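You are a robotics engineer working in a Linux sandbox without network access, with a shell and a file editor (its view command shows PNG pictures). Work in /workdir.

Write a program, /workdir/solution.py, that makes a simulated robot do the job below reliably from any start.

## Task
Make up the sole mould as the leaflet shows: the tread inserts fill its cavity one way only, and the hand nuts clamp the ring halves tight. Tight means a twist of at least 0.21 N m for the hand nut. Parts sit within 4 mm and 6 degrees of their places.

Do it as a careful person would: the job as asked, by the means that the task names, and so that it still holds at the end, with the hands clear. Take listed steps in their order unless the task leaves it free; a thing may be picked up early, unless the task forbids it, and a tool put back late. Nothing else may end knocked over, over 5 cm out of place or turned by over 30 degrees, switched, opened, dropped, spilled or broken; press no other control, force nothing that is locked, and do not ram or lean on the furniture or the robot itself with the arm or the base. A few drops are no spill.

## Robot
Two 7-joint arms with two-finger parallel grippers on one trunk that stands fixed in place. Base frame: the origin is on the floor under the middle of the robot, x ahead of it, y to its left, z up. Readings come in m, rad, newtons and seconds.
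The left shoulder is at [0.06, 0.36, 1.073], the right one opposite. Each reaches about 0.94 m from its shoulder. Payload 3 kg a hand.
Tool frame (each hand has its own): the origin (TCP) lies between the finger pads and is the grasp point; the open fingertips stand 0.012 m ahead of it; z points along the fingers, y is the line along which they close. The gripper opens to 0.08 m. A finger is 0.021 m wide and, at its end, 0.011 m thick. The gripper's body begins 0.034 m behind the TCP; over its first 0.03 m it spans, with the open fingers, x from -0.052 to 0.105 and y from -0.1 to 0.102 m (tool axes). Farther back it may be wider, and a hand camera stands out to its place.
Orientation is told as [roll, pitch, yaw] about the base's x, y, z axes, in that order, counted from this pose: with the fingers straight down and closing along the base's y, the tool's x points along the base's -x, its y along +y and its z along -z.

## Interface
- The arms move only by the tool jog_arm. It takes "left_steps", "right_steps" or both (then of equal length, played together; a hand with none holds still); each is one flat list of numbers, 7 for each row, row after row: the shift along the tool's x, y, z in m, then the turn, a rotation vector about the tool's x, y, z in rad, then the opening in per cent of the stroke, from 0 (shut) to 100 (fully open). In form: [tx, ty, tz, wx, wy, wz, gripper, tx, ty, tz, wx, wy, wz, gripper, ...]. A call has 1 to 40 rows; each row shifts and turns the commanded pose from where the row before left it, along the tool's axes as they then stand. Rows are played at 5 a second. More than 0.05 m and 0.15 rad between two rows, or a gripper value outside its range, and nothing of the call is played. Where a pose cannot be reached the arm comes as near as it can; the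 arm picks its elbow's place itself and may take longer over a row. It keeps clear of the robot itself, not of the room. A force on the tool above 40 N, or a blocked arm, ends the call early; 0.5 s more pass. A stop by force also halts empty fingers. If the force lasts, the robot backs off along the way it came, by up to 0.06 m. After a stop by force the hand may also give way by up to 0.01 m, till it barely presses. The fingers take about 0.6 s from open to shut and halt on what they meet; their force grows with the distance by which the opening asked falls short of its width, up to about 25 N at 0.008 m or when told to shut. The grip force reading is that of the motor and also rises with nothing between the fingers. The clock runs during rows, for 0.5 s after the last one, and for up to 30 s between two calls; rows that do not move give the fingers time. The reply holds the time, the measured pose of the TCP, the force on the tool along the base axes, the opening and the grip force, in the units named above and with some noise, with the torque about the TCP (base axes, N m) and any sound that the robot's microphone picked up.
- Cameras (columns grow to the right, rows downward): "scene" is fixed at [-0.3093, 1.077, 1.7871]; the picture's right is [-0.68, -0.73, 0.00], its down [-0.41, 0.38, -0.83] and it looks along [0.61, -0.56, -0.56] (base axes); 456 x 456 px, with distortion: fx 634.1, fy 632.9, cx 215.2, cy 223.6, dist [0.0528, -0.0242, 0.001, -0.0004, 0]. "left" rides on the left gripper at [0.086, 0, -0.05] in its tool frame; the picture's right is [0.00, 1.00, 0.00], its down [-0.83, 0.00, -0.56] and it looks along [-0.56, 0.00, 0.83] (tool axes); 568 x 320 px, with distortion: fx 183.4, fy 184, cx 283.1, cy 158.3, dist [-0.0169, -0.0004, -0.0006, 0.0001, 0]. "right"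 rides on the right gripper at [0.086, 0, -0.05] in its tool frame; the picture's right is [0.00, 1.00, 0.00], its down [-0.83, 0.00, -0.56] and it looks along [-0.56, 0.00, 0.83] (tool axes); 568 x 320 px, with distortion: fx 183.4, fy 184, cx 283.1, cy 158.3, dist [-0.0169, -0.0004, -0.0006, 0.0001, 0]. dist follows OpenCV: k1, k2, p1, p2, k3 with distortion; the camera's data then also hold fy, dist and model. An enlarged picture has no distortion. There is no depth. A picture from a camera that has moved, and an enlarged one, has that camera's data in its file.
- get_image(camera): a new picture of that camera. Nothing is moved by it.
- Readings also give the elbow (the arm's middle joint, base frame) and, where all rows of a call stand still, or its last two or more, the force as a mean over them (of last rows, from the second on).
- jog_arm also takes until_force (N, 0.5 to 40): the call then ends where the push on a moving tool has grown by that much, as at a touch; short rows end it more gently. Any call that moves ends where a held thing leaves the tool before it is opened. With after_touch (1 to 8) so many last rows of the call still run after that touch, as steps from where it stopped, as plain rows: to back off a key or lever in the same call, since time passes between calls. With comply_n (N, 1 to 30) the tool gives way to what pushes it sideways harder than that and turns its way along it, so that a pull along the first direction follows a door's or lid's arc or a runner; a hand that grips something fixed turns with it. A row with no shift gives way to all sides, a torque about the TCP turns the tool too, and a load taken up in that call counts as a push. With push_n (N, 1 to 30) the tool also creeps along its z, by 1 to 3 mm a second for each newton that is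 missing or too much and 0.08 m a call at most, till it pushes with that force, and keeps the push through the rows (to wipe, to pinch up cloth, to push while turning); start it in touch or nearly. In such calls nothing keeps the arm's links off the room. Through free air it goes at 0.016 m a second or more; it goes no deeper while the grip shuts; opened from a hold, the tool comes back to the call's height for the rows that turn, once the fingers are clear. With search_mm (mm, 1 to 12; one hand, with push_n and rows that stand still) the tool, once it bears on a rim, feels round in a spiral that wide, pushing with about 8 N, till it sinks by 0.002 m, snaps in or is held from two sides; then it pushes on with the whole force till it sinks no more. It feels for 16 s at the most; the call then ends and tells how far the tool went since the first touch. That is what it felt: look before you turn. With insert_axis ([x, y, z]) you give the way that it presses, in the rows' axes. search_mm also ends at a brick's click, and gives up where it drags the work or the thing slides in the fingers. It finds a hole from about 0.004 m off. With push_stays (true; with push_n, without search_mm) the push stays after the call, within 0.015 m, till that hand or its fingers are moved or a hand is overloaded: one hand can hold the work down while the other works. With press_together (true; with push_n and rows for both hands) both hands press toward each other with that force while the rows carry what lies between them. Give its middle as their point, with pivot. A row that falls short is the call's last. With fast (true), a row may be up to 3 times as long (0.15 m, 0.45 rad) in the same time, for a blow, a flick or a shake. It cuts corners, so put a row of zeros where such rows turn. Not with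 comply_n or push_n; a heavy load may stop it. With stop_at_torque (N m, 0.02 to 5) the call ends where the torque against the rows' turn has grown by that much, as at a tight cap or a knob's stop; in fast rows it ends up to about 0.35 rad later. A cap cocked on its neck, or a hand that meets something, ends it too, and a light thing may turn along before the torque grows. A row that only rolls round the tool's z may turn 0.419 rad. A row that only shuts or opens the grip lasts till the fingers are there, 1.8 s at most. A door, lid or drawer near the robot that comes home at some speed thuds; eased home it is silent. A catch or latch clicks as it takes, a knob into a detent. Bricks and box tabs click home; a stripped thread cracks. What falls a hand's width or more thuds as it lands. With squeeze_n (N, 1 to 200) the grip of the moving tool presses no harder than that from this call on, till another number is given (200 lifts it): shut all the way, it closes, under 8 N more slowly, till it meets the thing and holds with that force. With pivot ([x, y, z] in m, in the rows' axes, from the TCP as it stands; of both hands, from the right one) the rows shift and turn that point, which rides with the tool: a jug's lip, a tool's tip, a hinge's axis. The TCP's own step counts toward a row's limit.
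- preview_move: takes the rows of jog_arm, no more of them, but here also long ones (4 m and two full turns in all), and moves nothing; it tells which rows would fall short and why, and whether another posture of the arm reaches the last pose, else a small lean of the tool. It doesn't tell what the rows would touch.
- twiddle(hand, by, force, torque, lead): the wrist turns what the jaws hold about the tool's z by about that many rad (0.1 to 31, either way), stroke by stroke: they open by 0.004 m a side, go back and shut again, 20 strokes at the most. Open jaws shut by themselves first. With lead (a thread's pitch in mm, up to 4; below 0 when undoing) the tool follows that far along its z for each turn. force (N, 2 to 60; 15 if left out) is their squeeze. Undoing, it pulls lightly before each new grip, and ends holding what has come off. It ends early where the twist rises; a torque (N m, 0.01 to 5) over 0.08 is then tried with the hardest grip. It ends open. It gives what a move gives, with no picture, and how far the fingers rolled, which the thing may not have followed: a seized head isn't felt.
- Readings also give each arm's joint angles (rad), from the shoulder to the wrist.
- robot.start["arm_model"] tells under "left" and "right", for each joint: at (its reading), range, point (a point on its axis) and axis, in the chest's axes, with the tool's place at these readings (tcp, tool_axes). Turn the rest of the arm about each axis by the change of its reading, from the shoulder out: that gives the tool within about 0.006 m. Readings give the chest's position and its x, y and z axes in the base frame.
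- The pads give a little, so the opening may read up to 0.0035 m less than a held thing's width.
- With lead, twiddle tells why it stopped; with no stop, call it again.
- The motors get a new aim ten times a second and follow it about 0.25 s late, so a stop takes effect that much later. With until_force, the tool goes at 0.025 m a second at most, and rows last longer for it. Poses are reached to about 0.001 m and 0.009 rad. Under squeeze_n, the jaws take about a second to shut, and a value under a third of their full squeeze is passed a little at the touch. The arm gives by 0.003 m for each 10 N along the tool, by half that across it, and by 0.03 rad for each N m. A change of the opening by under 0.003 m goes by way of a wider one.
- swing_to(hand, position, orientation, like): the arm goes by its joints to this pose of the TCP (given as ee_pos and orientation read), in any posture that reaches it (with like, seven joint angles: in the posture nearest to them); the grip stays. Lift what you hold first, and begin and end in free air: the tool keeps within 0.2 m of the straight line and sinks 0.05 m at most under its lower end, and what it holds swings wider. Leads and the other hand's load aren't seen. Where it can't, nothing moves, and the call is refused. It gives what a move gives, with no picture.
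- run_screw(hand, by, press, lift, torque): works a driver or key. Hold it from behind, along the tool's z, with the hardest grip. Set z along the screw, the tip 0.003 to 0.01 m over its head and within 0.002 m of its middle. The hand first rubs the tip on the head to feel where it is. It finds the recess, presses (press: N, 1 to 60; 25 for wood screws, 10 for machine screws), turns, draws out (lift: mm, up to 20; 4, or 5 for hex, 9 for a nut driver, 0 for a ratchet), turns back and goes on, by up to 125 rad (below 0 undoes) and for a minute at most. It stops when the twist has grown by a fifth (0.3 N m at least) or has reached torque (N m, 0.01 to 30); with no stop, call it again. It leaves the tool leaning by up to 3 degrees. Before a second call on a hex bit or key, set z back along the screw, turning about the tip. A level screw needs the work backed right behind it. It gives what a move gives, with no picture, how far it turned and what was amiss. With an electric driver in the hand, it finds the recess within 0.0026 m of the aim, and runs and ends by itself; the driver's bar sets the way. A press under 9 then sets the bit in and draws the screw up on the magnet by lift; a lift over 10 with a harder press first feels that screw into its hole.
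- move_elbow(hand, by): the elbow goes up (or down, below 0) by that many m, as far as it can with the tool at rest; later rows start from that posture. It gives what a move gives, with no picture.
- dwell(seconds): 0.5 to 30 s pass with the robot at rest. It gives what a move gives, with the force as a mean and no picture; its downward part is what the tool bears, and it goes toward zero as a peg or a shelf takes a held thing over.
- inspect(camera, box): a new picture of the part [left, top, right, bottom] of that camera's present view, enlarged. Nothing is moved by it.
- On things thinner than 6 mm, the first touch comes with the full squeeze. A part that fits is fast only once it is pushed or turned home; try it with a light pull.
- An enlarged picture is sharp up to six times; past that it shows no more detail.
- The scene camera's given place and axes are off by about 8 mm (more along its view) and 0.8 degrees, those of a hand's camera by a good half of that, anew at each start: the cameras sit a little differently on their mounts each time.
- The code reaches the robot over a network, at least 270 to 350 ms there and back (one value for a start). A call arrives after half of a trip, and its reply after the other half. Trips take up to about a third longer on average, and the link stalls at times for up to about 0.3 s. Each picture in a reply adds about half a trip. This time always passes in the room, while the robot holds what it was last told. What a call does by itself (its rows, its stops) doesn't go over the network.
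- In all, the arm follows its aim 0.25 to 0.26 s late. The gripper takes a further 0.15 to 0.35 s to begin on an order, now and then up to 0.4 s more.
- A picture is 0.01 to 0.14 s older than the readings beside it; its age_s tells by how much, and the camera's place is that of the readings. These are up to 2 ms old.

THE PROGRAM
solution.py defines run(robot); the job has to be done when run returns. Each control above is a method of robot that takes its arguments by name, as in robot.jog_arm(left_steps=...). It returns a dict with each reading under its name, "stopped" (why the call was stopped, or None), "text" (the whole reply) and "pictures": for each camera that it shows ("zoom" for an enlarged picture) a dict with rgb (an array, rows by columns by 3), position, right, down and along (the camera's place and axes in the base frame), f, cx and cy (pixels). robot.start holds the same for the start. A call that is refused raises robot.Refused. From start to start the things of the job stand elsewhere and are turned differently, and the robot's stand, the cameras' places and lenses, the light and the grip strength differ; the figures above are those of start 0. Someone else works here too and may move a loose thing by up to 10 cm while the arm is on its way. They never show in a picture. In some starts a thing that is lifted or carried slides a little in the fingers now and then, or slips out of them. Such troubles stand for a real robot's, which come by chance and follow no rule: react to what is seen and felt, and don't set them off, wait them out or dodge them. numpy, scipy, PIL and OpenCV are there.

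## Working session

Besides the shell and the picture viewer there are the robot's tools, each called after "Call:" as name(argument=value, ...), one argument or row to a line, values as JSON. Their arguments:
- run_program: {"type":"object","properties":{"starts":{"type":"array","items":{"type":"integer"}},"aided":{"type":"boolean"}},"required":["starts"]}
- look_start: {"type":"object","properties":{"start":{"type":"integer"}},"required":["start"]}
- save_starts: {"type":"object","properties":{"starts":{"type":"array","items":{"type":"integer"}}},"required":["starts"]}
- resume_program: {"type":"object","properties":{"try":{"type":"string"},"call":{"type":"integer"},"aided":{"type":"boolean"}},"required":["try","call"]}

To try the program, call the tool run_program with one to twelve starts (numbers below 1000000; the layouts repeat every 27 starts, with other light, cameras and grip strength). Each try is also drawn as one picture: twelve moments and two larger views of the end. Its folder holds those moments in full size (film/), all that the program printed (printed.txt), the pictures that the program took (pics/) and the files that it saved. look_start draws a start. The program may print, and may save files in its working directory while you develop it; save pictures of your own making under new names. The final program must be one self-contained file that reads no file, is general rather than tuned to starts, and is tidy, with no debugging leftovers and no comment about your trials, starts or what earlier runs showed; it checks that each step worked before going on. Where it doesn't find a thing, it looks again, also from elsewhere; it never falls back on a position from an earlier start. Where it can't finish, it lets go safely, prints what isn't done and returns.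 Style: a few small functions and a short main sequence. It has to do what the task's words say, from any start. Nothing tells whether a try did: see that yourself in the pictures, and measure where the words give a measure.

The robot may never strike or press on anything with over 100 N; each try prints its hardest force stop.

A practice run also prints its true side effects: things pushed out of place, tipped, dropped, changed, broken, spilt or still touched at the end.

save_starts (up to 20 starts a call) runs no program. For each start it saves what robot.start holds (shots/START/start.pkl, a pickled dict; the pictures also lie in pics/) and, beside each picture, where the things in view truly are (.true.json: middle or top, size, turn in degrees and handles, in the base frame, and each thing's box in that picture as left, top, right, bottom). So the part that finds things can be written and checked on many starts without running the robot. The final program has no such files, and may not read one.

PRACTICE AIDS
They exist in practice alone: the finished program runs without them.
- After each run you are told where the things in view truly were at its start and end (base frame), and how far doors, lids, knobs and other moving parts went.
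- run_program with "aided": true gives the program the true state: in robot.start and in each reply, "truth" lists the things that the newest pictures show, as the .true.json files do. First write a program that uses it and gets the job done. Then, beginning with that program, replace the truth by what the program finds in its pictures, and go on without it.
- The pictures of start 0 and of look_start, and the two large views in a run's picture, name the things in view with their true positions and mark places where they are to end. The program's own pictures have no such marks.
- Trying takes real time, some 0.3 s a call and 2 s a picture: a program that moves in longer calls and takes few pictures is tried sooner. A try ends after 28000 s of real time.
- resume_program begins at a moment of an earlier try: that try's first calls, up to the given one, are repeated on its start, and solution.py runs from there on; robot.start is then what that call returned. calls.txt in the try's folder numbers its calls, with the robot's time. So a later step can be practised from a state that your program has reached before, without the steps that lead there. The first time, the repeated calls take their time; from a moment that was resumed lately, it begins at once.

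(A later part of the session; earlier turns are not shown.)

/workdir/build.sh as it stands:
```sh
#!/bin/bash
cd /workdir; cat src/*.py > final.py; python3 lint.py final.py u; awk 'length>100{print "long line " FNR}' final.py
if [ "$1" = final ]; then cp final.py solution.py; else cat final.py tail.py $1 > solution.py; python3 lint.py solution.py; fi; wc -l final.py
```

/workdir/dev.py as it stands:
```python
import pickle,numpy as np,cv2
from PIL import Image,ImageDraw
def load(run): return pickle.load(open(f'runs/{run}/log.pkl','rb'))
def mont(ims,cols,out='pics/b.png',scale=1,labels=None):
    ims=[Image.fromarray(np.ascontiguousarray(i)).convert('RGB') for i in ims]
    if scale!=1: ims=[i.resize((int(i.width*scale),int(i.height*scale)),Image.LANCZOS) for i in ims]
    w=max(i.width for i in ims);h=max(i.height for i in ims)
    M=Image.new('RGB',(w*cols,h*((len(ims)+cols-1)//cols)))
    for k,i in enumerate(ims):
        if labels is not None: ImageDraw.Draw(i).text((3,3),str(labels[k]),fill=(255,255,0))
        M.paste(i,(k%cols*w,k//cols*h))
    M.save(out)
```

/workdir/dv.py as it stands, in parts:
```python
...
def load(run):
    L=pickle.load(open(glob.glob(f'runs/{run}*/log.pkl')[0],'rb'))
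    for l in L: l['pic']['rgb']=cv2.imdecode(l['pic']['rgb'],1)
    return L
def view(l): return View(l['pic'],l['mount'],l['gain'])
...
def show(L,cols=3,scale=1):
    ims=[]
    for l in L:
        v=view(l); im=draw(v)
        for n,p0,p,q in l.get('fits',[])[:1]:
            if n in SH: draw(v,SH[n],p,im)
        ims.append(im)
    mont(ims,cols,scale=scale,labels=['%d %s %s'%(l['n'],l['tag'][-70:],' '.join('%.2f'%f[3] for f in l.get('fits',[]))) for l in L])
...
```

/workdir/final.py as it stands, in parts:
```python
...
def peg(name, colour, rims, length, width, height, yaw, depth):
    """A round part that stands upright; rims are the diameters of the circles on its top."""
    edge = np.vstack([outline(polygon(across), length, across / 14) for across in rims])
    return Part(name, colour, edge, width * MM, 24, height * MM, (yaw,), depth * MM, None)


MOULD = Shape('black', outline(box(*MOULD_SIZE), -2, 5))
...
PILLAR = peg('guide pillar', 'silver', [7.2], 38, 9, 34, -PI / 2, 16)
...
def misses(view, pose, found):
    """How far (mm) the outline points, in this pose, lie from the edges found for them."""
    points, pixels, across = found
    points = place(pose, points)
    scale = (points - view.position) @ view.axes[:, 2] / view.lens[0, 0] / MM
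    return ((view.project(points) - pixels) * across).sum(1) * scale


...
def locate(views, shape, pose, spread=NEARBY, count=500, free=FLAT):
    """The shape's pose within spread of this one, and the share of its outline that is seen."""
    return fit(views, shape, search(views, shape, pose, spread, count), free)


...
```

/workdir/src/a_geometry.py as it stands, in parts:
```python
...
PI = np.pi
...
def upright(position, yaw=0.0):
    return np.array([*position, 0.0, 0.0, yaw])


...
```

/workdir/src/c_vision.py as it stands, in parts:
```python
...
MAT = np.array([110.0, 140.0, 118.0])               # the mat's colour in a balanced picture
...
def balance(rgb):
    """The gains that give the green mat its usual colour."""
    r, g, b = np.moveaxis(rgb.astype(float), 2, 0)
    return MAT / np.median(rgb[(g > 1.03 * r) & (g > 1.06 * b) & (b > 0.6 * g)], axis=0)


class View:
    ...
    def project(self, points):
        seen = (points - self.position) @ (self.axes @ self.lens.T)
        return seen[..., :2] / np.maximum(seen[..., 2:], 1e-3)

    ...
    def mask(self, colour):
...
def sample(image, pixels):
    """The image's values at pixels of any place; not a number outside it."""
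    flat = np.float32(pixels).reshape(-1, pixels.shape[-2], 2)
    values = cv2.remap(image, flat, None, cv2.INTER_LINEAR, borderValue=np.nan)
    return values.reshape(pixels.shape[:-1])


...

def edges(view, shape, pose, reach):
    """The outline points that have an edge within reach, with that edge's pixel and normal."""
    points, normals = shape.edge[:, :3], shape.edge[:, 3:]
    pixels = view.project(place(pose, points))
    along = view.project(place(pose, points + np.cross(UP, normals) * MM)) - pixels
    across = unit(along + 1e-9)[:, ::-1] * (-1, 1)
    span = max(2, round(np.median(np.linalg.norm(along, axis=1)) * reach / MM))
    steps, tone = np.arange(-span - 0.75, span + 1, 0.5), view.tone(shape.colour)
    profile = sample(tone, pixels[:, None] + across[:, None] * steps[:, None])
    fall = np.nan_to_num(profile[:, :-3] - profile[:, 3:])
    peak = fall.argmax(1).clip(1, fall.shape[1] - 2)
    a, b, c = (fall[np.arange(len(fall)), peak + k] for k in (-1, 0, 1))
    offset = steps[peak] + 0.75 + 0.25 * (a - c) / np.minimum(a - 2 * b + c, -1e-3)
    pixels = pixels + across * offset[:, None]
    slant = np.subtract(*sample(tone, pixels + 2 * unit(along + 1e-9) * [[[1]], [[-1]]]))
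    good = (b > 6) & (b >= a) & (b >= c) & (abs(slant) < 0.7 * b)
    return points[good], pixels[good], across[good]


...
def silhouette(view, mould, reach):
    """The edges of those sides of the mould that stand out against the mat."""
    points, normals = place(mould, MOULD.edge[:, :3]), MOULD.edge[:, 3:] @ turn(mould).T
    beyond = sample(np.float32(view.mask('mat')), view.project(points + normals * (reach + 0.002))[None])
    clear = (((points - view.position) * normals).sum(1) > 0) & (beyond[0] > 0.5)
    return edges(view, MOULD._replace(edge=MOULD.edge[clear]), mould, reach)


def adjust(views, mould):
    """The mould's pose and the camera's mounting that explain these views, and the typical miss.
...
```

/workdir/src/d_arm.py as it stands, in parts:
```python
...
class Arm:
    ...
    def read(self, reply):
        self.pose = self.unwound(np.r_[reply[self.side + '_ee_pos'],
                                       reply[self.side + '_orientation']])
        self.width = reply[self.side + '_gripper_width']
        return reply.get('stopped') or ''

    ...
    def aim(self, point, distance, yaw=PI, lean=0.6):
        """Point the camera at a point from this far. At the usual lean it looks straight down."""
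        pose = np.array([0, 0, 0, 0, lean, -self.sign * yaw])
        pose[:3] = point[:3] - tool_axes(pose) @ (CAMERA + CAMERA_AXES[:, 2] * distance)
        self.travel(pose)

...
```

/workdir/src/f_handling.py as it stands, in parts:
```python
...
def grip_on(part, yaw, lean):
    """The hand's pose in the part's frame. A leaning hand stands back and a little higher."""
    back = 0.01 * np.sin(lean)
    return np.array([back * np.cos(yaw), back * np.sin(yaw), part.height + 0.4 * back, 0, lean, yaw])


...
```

View /workdir/pics/b.png

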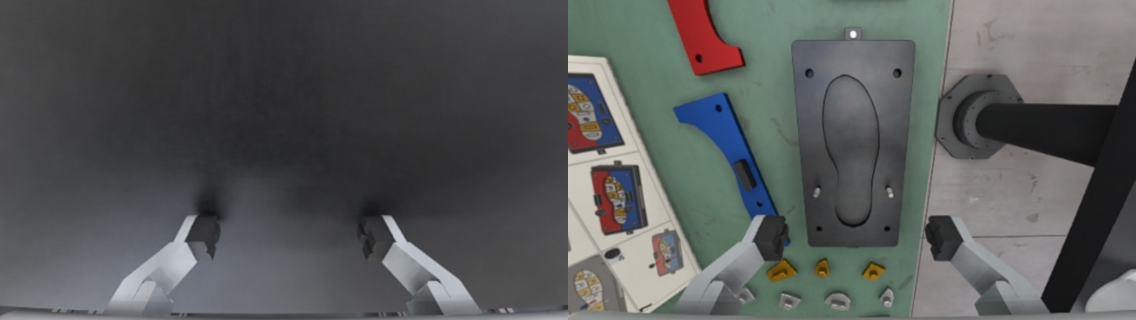

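```bash
cd /workdir && python3 - <<'E'
s=open('src/d_arm.py').read()
s=s.replace("np.array([0, 0, 0, 0, lean, -self.sign * yaw])","np.array([0, 0, 0, 0, lean, -self.sign * yaw], float)")
open('src/d_arm.py','w').write(s)
s=open('src/a_geometry.py').read()
s=s.replace("np.array([*position, 0.0, 0.0, yaw])","np.array([*position, 0, 0, yaw], float)")
open('src/a_geometry.py','w').write(s)
s=open('src/c_vision.py').read()
s=s.replace('''    return MAT / np.median(rgb[(g > 1.03 * r) & (g > 1.06 * b) & (b > 0.6 * g)], axis=0)''','''    mat = rgb[(g > 1.03 * r) & (g > 1.06 * b) & (b > 0.6 * g)]
    return MAT / np.median(mat, axis=0) if len(mat) > 1000 else np.ones(3)''')
s=s.replace('''    beyond = sample(np.float32(view.mask('mat')), view.project(points + normals * (reach + 0.002))[None])
    clear = (((points - view.position) * normals).sum(1) > 0) & (beyond[0] > 0.5)
    return edges(view, MOULD._replace(edge=MOULD.edge[clear]), mould, reach)''','''    beyond = view.project(points + normals * (reach + 0.002))
    on_mat = sample(np.float32(view.mask('mat')), beyond) > 0.5
    return edges(view, MOULD, mould, reach, on_mat & (((points - view.position) * normals).sum(1) > 0))''')
s=s.replace("def edges(view, shape, pose, reach):","def edges(view, shape, pose, reach, wanted=True):")
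s=s.replace("good = (b > 6) &","good = wanted & (b > 6) &")
s=s.replace('''    return edges(view, MOULD, mould, reach, on_mat & (((points - view.position) * normals).sum(1) > 0))''','''    facing_away = ((points - view.position) * normals).sum(1) > 0
    return edges(view, MOULD, mould, reach, on_mat & facing_away)''')
open('src/c_vision.py','w').write(s)
s=open('src/f_handling.py').read()
s=s.replace('''    return np.array([back * np.cos(yaw), back * np.sin(yaw), part.height + 0.4 * back, 0, lean, yaw])''','''    return np.r_[back * np.cos(yaw), back * np.sin(yaw), part.height + 0.4 * back, 0, lean, yaw]''')
open('src/f_handling.py','w').write(s)
E
./build.sh; python3 -c "
from dv import *
L=load('021'); V=[view(l) for l in L[1:] if l['n']!=24]
print(adjust(V,upright([0.692,0.003,0.77],-PI/2)))"
```

```text
unused: ['run']
811 final.py
(array([ 0.69, -0.  ,  0.77,  0.  ,  0.  , -1.57]), array([-0., -0., -0., -0., -0., -0.]), np.float64(0.2206094634990791))
```

Call:
run_program(
  starts=[1],
  aided=true,
)

```text
start 1: the program ran to its end; ended at 937 s after 569 calls; force stops 0; side effects: none; picture: runs/022_start1/film.png
truly, at the start (base frame, m): heel tip insert middle [0.722, 0.331, 0.75], turned 72.0 degrees; heel insert middle [0.843, 0.251, 0.75], turned -58.0 degrees; waist insert middle [0.634, 0.417, 0.75], turned -77.0 degrees; size plug middle [0.645, -0.32, 0.767], turned -83.0 degrees; ball insert middle [0.931, 0.32, 0.75], turned 28.0 degrees; ball insert middle [0.648, 0.25, 0.75], turned -35.0 degrees; tread insert middle [0.739, 0.42, 0.75], turned -116.0 degrees; tread insert middle [0.833, 0.336, 0.75], turned 157.0 degrees; toe insert middle [0.61, 0.324, 0.75], turned -126.0 degrees; toe insert middle [0.755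, 0.238, 0.75], turned -88.0 degrees; guide pillar middle [0.698, -0.249, 0.763], turned -90.0 degrees; guide pillar middle [0.698, -0.293, 0.763], turned -90.0 degrees; guide pillar middle [0.698, -0.337, 0.763], turned -90.0 degrees; guide pillar middle [0.698, -0.381, 0.763], turned -90.0 degrees; ring half middle [0.892, 0.049, 0.755], turned -76.0 degrees; ring half middle [0.912, -0.276, 0.755], turned -80.0 degrees
truly, at the end (base frame, m): heel tip insert middle [0.69, 0.1, 0.77], turned -91.0 degrees; heel insert middle [0.69, 0.063, 0.77], turned -91.0 degrees; waist insert middle [0.69, 0.019, 0.77], turned -92.0 degrees; size plug middle [0.69, 0.03, 0.771], turned -89.0 degrees; ball insert middle [0.672, -0.026, 0.77], turned -89.0 degrees; ball insert middle [0.712, -0.026, 0.77], turned -90.0 degrees; tread insert middle [0.674, -0.063, 0.77], turned -90.0 degrees; tread insert middle [0.714, -0.063, 0.77], turned -90.0 degrees; toe insert middle [0.682, -0.1, 0.77], turned -89.0 degrees; toe insert middle [0.715, -0.102, 0.77], turned -90.0 degrees; guide pillar middle [0.698, -0.249, 0.763], turned -90.0 degrees; guide pillar middle [0.698, -0.293, 0.763], turned -90.0 degrees; guide pillar middle [0.698, -0.337, 0.763], turned -90.0 degrees; guide pillar middle [0.698, -0.381, 0.763], turned -90.0 degrees; ring half middle [0.892, 0.049, 0.755], turned -76.0 degrees; ring half middle [0.912, -0.276, 0.755], turned -80.0 degrees
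heel insert: it is no longer where it was seen
near ball insert: it is no longer where it was seen
Not done: the guide pillar was not found
```

```bash
cd /workdir && cut -c1-200 runs/022_start1/trace.txt
```

```text
  29    45     find_mould (690.8 -0.4 770.0 | 0.0 0.0 -90.0) mount [-3.6 -1.  -2.9 -2.9 -0.8  0.3]
  58    93     find_mould (690.0 -0.4 770.0 | 0.0 0.0 -90.1) mount [-2.7  3.1  5.6 -1.9  0.2  2.8]
  62   102         examine_plate:heel tip insert 0.94 0.10 0.00 0.33 0.29
  62   102       find:heel tip insert (722.4 334.7 740.0 | 0.0 0.0 72.1) [([0.722, 0.331, 0.75], 72.0, 0)]
  66   109           locate heel tip insert (-1.0 -0.5 0.0 | 0.0 0.0 0.0) q 0.93
  71   121         pick:heel tip insert grip (0.0 0.0 22.8 | 0.0 0.0 90.0) short 3.3 w 10.9
  84   143           feel {} [-1.1 -1.5 -0.4] F [1.5 0.5 1.1]
  87   146           locate heel tip insert (-0.8 -2.1 0.0 | 0.0 0.0 -0.8) q 0.88
  87   146         sits:heel tip insert True [([0.69, 0.099, 0.77], -91.0, 0)]
  87   146     put:heel tip insert DONE
  92   154         examine_plate:heel insert 0.72 0.27 0.43 0.27
  92   154       find:heel insert (841.0 249.5 740.0 | 0.0 0.0 -58.3) [([0.843, 0.251, 0.75], -58.0, 0)]
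  95   159           free_spot [714. 328. 740.]
  99   168             locate heel insert (-3.1 8.0 0.0 | 0.0 0.0 -7.3) q 0.17
  99   168           pick:heel insert TROUBLE it is no longer where it was seen (840.3 248.4 813.6 | 0.1 0.1 31.6) w 24.5
 102   174    !! left hand out of reach, approached as far as the arm can: row 8 (row 8: the arm is stretched; short by 0.005 m and 0.122 rad)
 103   175    !! left hand out of reach, approached as far as the arm can: row 2 (row 2: the arm is stretched; short by 0.005 m and 0.122 rad)
 105   175         examine_plate:heel insert 0.80 0.26 0.43 0.40
 105   175       find:heel insert (867.1 262.7 740.0 | 0.0 0.0 -57.7) [([0.871, 0.264, 0.75], -57.0, 0)]
 108   182           free_spot [712. 330. 740.]
 112   189             locate heel insert (0.9 -0.6 0.0 | 0.0 0.0 -0.1) q 0.79
 117   201           pick:heel insert grip (-0.0 -2.0 24.8 | 0.0 11.5 270.0) short 4.5 w 11.6
 124   216         set_aside:heel insert (712.0 330.0 740.0 | 0.0 0.0 -90.1)
 129   225           locate heel insert (0.6 -0.9 0.0 | 0.0 0.0 -1.0) q 0.84
 134   237         pick:heel insert grip (0.0 0.0 22.7 | 0.0 0.0 90.0) short 3.2 w 11.5
 151   258           feel {} [-0.3  1.2 10. ] F [-0.5  0.2 -1.7]
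 152   261           press {'comply_n': 1} [-0.5  1.6 -1.2] F [-1.  -0.3 11.1]
 155   265           locate heel insert (0.0 0.1 0.0 | 0.0 0.0 -0.9) q 0.83
 155   265         sits:heel insert True [([0.69, 0.063, 0.77], -91.0, 0)]
 155   265     put:heel insert DONE
 160   274         examine_plate:waist insert 0.73 0.24 0.22 0.31 0.34
 160   274       find:waist insert (636.2 401.1 740.0 | 0.0 0.0 -76.9) [([0.634, 0.417, 0.75], -77.0, 0)]
 163   278           free_spot [714. 330. 740.]
 167   287             locate waist insert (0.6 -1.2 0.0 | 0.0 0.0 -0.5) q 0.84
 172   299           pick:waist insert grip (0.0 0.0 22.8 | 0.0 0.0 90.0) short 3.3 w 10.9
 179   312         set_aside:waist insert (714.0 330.0 740.0 | 0.0 0.0 -90.1)
 184   317           locate waist insert (1.5 -1.6 0.0 | 0.0 0.0 -0.7) q 0.86
 189   328         pick:waist insert grip (0.0 0.0 22.5 | 0.0 0.0 90.0) short 3.0 w 11.1
 202   346           feel {} [ 0.2 -1.1  9. ] F [0.  0.5 0.6]
 203   349           press {'comply_n': 1} [-2.5  0.6 -0.6] F [-3.3  1.6 13.5]
 206   353           locate waist insert (-0.1 -0.4 0.0 | 0.0 0.0 -0.1) q 0.81
 206   353         sits:waist insert True [([0.691, 0.018, 0.77], -90.0, 0)]
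 206   353     put:waist insert DONE
 211   362         examine_plate:far toe insert 0.91 0.14 0.22 0.25
 211   362       find:far toe insert (752.2 243.3 740.0 | 0.0 0.0 -86.7) [([0.755, 0.238, 0.75], -88.0, 0)]
 215   368           locate far toe insert (0.1 -1.0 0.0 | 0.0 0.0 -0.5) q 0.77
 220   380         pick:far toe insert grip (0.0 -1.0 23.4 | 0.0 5.7 -90.0) short 3.5 w 15.4
 238   405           feel {} [ 0.1 -1.7  9.4] F [0.6 0.  0.2]
 239   408           press {'comply_n': 1} [ 0.4 -1.4  8.9] F [-1.3  1.4 13. ]
 240   415    !! the left tool went since the first touch: [-0.0021, 0.0037, -0.0101]
 240   415    !! stopped in row 12 (left hand): it sank and bears again, or is held from two sides; the commanded pose is now the measured one
 240   415           press {'search_mm': 3} [-1.2  2.1 -1.2] F [-1.   0.7  0.7]
 243   417           locate far toe insert (1.5 1.8 0.0 | 0.0 0.0 0.6) q 0.72
 243   417         sits:far toe insert True [([0.715, -0.1, 0.77], -90.0, 0)]
 243   417     put:far toe insert DONE
 248   424         examine_plate:near toe insert 0.85 0.12 0.08 0.28 0.27
 248   424       find:near toe insert (615.4 325.7 740.0 | 0.0 0.0 -125.6) [([0.61, 0.324, 0.75], -126.0, 0)]
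 252   433           locate near toe insert (-1.6 -0.5 0.0 | 0.0 0.0 -1.1) q 0.86
 257   445         pick:near toe insert grip (0.0 0.0 21.5 | 0.0 0.0 90.0) short 2.0 w 14.8
 274   468           feel {} [-1.7  0.2  9.9] F [-0.3  0.6  0.6]
 275   471           press {'comply_n': 1} [-2.4 -0.2  0.7] F [-1.3  1.8 14.3]
 278   474           locate near toe insert (1.2 -1.6 0.0 | 0.0 0.0 -0.3) q 0.69
 278   474         sits:near toe insert True [([0.682, -0.1, 0.77], -90.0, 0)]
 278   474     put:near toe insert DONE
 283   483         examine_plate:far tread insert 0.87 0.25 0.24 0.20 0.51
 283   483       find:far tread insert (832.1 335.3 740.0 | 0.0 0.0 157.1) [([0.833, 0.336, 0.75], 157.0, 0)]
 287   491           locate far tread insert (0.0 0.2 0.0 | 0.0 0.0 0.3) q 0.80
 292   502         pick:far tread insert grip (0.0 0.0 22.4 | 0.0 0.0 0.0) short 2.9 w 14.4
 305   521           feel {} [-0.7 -0.2  8.3] F [-0.2 -0.3 -1.7]
 306   524           press {'comply_n': 1} [1.1 1.2 0.7] F [ 1.3  1.3 12.6]
 309   527           locate far tread insert (-0.9 -0.3 0.0 | 0.0 0.0 0.2) q 0.78
 309   527         sits:far tread insert True [([0.714, -0.063, 0.77], -90.0, 0)]
 309   527     put:far tread insert DONE
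 314   534         examine_plate:near tread insert 0.54 0.21 0.26 0.93
 315   534         examine_plate:near tread insert 0.95 0.30 0.25 0.57
 315   534       find:near tread insert (740.6 421.5 740.0 | 0.0 0.0 -116.3) [([0.739, 0.42, 0.75], -116.0, 0)]
 319   544           locate near tread insert (-1.5 -0.9 0.0 | 0.0 0.0 -0.5) q 0.62
 324   555         pick:near tread insert grip (0.0 0.0 22.2 | 0.0 0.0 0.0) short 2.7 w 15.1
 342   583           feel {} [ 0.8  0.4 -0.4] F [1.1 0.  0.6]
 345   586           locate near tread insert (-2.1 -0.2 0.0 | 0.0 0.0 -0.0) q 0.84
 345   586         sits:near tread insert True [([0.674, -0.063, 0.77], -90.0, 0)]
 345   586     put:near tread insert DONE
 350   594         examine_plate:far ball insert 0.93 0.22 0.28 0.52
 350   594       find:far ball insert (647.0 250.8 740.0 | 0.0 0.0 -34.8) [([0.648, 0.25, 0.75], -35.0, 0)]
 354   603           locate far ball insert (-0.1 -1.0 0.0 | 0.0 0.0 -0.3) q 0.83
 359   615         pick:far ball insert grip (0.0 0.0 22.6 | 0.0 0.0 0.0) short 3.1 w 16.1
 377   642           feel {} [ 0.5 -0.6  0. ] F [-0.8  0.  -0.1]
 380   645           locate far ball insert (-0.4 -0.4 0.0 | 0.0 0.0 -0.3) q 0.70
 380   645         sits:far ball insert True [([0.712, -0.026, 0.77], -90.0, 0)]
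 380   645     put:far ball insert DONE
 385   652         examine_plate:near ball insert 0.82 0.31 0.29 0.32 0.51
 385   652       find:near ball insert (930.9 318.0 740.0 | 0.0 0.0 27.6) [([0.931, 0.32, 0.75], 28.0, 0)]
 388   656           free_spot [764. 460. 740.]
 392   662             locate near ball insert (-0.4 0.1 0.0 | 0.0 0.0 0.2) q 0.86
 397   674           pick:near ball insert grip (-4.2 2.4 25.7 | 0.0 28.6 150.0) short 4.3 w 15.6
 399   680    !! left hand out of reach, approached as far as the arm can: row 12 (row 12: the arm is stretched; short by 0.004 m and 0.105 rad)
 400   682    !! left hand out of reach, approached as far as the arm can: row 1 (row 1: the arm is stretched; short by 0.006 m and 0.122 rad)
 401   683    !! left hand out of reach, approached as far as the arm can: row 1 (row 1: the arm is stretched; short by 0.004 m and 0.105 rad)
 402   684    !! left hand out of reach, approached as far as the arm can: row 1 (row 1: the arm is stretched; short by 0.004 m and 0.105 rad)
 406   712    !! left hand out of reach, approached as far as the arm can: row 5 (row 5: the arm is stretched; short by 0.003 m and 0.017 rad)
 407   714    !! left hand out of reach, approached as far as the arm can: row 3 (row 3: the arm is stretched; short by 0.004 m and 0.017 rad)
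 409   716         set_aside:near ball insert (764.0 460.0 740.0 | 0.0 0.0 -29.4)
 413   722           locate near ball insert (7.6 -6.6 0.0 | 0.0 0.0 0.5) q 0.00
 413   722         pick:near ball insert TROUBLE it is no longer where it was seen (762.7 461.4 814.1 | -0.2 -0.2 -29.6) w 29.6
 419   730         examine_plate:near ball insert 1.00 0.00 0.20 0.22 0.50
 419   730       find:near ball insert (767.8 415.0 740.0 | 0.0 0.0 -160.8) [([0.768, 0.413, 0.75], -161.0, 0)]
 423   737           locate near ball insert (-1.5 -1.0 0.0 | 0.0 0.0 -0.2) q 0.81
 428   749         pick:near ball insert grip (0.0 0.0 21.7 | 0.0 0.0 0.0) short 2.2 w 15.7
 446   777           feel {} [-0.7 -0.8  0.3] F [-0.9  0.4  0.9]
 449   780           locate near ball insert (-1.5 -2.2 0.0 | 0.0 0.0 0.4) q 0.75
 449   780         sits:near ball insert True [([0.672, -0.026, 0.77], -89.0, 0)]
 449   780     put:near ball insert DONE
 456   792       locate waist insert (0.5 0.9 0.0 | 0.0 0.0 -0.1) q 0.90
 456   792     plug_seat (690.0 28.7 760.0 | 0.0 0.0 -90.1)
 467   805           locate size plug (-2.7 0.6 0.0 | 0.0 0.0 0.0) q 1.00
 467   805       find:size plug (646.8 -319.0 756.0 | 0.0 0.0 -83.8) [([0.645, -0.32, 0.767], -83.0, 0)]
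 475   822         pick:size plug grip (0.0 0.0 22.7 | 0.0 0.0 180.0) short -0.3 w 12.7
 493   849           feel {} [-0.3  1.1  0.4] F [-0.7 -0.6 -0.6]
 496   851           locate size plug (-0.4 -0.1 0.0 | 0.0 0.0 11.3) q 0.98
 496   851         sits:size plug True [([0.69, 0.03, 0.771], -89.0, 0)]
 496   851     put:size plug DONE
 500   859         locate  (3.9 5.9 0.0 | 0.0 0.0 -0.0) q 0.91
 504   864           locate guide pillar (1.3 -0.7 0.0 | 0.0 0.0 0.0) q 0.50
 509   868           locate guide pillar (2.6 -0.4 0.0 | 0.0 0.0 0.0) q 0.50
 514   873           locate guide pillar (1.4 -1.7 0.0 | 0.0 0.0 0.0) q 0.48
 519   879           locate guide pillar (0.5 -0.2 0.0 | 0.0 0.0 0.0) q 0.48
 523   885         locate  (5.5 3.7 0.0 | 0.0 0.0 -0.1) q 0.44
 527   890           locate guide pillar (0.5 -1.5 0.0 | 0.0 0.0 0.0) q 0.48
 532   895           locate guide pillar (0.8 -0.3 0.0 | 0.0 0.0 0.0) q 0.48
 537   899           locate guide pillar (1.1 -1.8 0.0 | 0.0 0.0 0.0) q 0.48
 542   904           locate guide pillar (0.1 -1.6 0.0 | 0.0 0.0 0.0) q 0.45
 546   910         locate  (1.1 3.9 0.0 | 0.0 0.0 -5.6) q 0.17
 546   910         locate  (1.6 -15.7 0.0 | 0.0 0.0 0.4) q 0.52
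 550   916           locate guide pillar (1.3 -2.9 0.0 | 0.0 0.0 0.0) q 0.48
 555   921           locate guide pillar (2.1 -2.7 0.0 | 0.0 0.0 0.0) q 0.45
 560   926           locate guide pillar (1.1 -3.4 0.0 | 0.0 0.0 0.0) q 0.45
 565   931           locate guide pillar (1.2 -2.0 0.0 | 0.0 0.0 0.0) q 0.41
 569   937         locate  (-9.6 -9.4 0.0 | 0.0 0.0 -9.2) q 0.11
```

```bash
cd /workdir && python3 -c "
from dv import *
L=load('022')
S=[l for l in L if l['n'] in (99,104,388,392,413,418,500,504,509)]
for l in S: print(l['n'],l['pose'][:3]*1e3,np.degrees(l['pose'][3:]))
show(S)
"; sed -n 395,413p runs/022_start1/calls.txt
```

```text
99 [840.26 248.41 813.61] [ 0.06  0.06 31.63]
104 [823.97 250.32 908.11] [  0.     9.34 -26.53]
388 [ 635.5   310.74 1008.56] [  -0.4    34.66 -180.26]
392 [923.91 317.06 817.08] [   0.34   29.11 -182.21]
413 [762.72 461.39 814.06] [ -0.17  -0.17 -29.62]
418 [ 718.82  462.04 1011.18] [  -0.23   33.98 -179.79]
500 [ 616.54 -310.64  899.73] [  0.17  34.43 179.85]
504 [ 656.44 -249.62  831.43] [  0.06  34.43 179.97]
509 [ 657.55 -292.57  832.97] [  0.06  34.38 180.02]
395 670.2 s jog_arm
396 671.6 s jog_arm
397 673.6 s jog_arm
398 675.8 s jog_arm
399 679.9 s jog_arm
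400 681.6 s jog_arm
401 682.6 s jog_arm
402 683.6 s jog_arm
403 692.4 s jog_arm
404 701.3 s jog_arm
405 710.3 s jog_arm
406 712.1 s jog_arm
407 713.5 s jog_arm
408 714.9 s jog_arm
409 716.0 s jog_arm
410 718.7 s jog_arm
411 720.4 s jog_arm
412 721.5 s jog_arm
413 721.7 s inspect
```

View /workdir/pics/b.png

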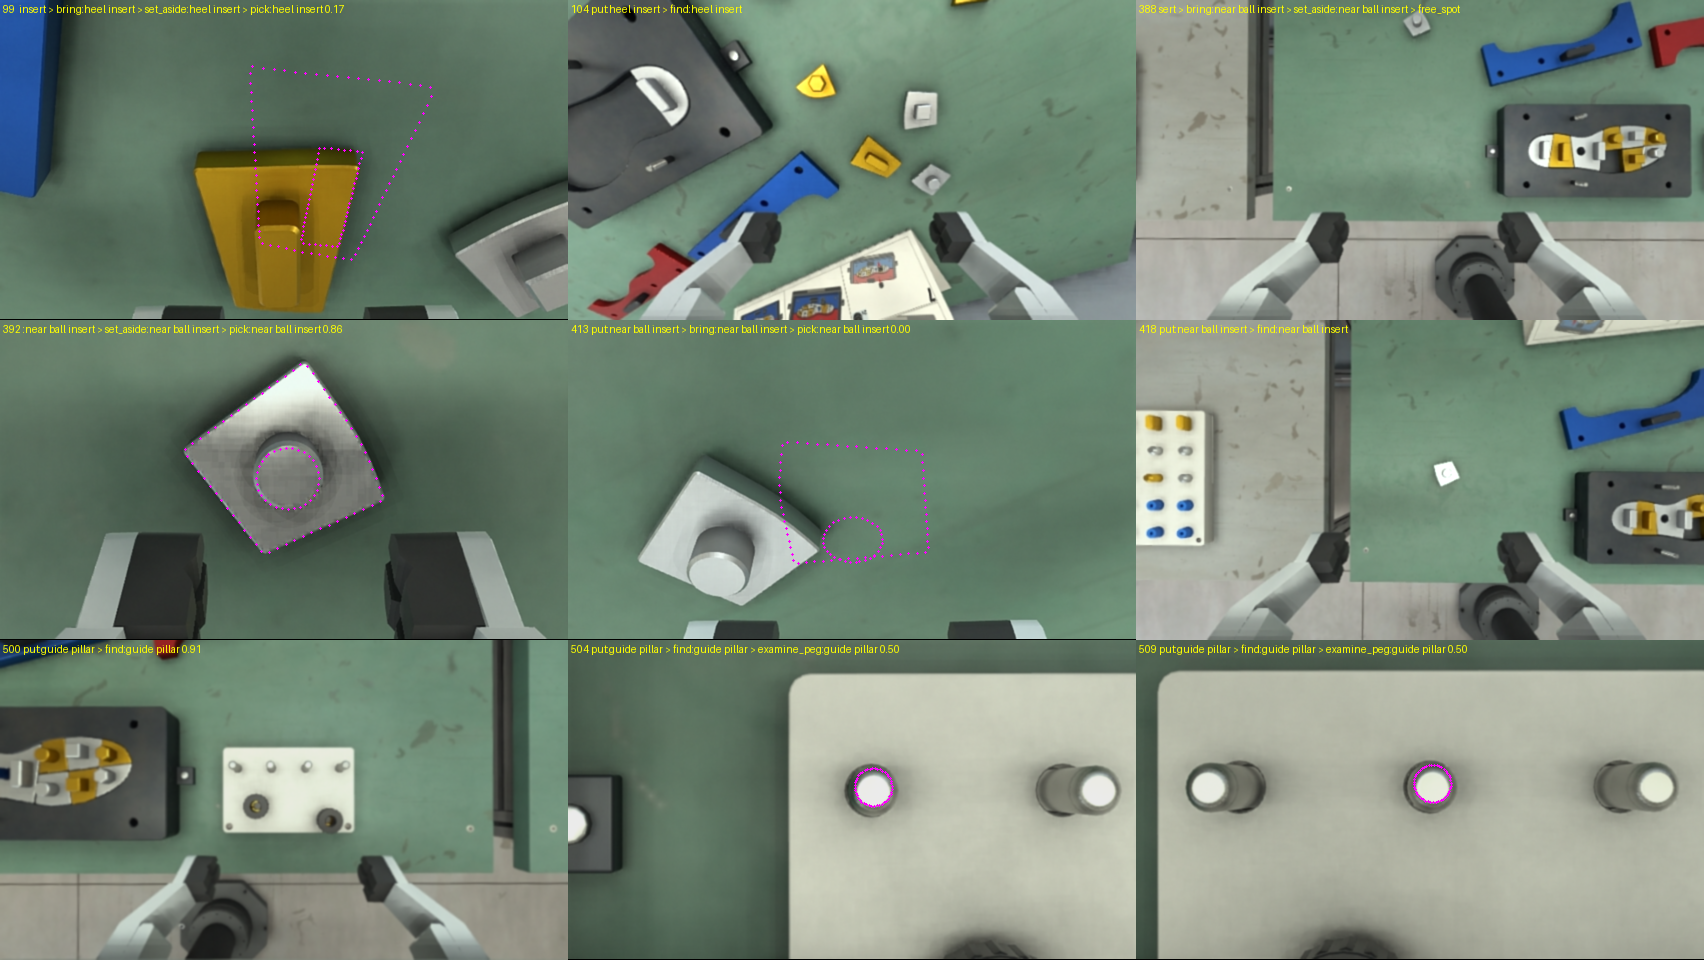

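```bash
cd /workdir && python3 -c "
from dv import *
L=load('022')
l=[l for l in L if l['n']==504][0]; v=view(l); p=l['fits'][0][2]
f=edges(v,PILLAR,p,0.001); print(len(f[0]),len(PILLAR.edge),misses(v,p,f))
for d in (6.0,6.4,6.8):
  P=peg('p','silver',[d],38,9,34,0,16)
  for l in L:
    if 'examine_peg:guide' in l['tag']: p,q=locate([view(l)],P,l['fits'][0][1],(.003,.003,0,0,0,0),2000,(0,1)); print(round(q,2),end=' ')
  print()
"; python3 dv.py 022 0 1000 inhand
```

```text
20 44 [ 0.76  0.41  0.16  0.11  0.08  0.07  0.03 -0.01 -0.01 -0.08 -0.08 -0.11 -0.09 -0.05 -0.01  0.02  0.07  0.1   0.15  0.44]
1.0 1.0 1.0 1.0 1.0 1.0 1.0 1.0 1.0 1.0 1.0 1.0 
1.0 1.0 1.0 1.0 1.0 1.0 1.0 1.0 1.0 1.0 1.0 1.0 
0.91 0.95 0.95 0.95 0.95 0.95 0.93 0.91 0.95 0.75 0.95 0.86 
```

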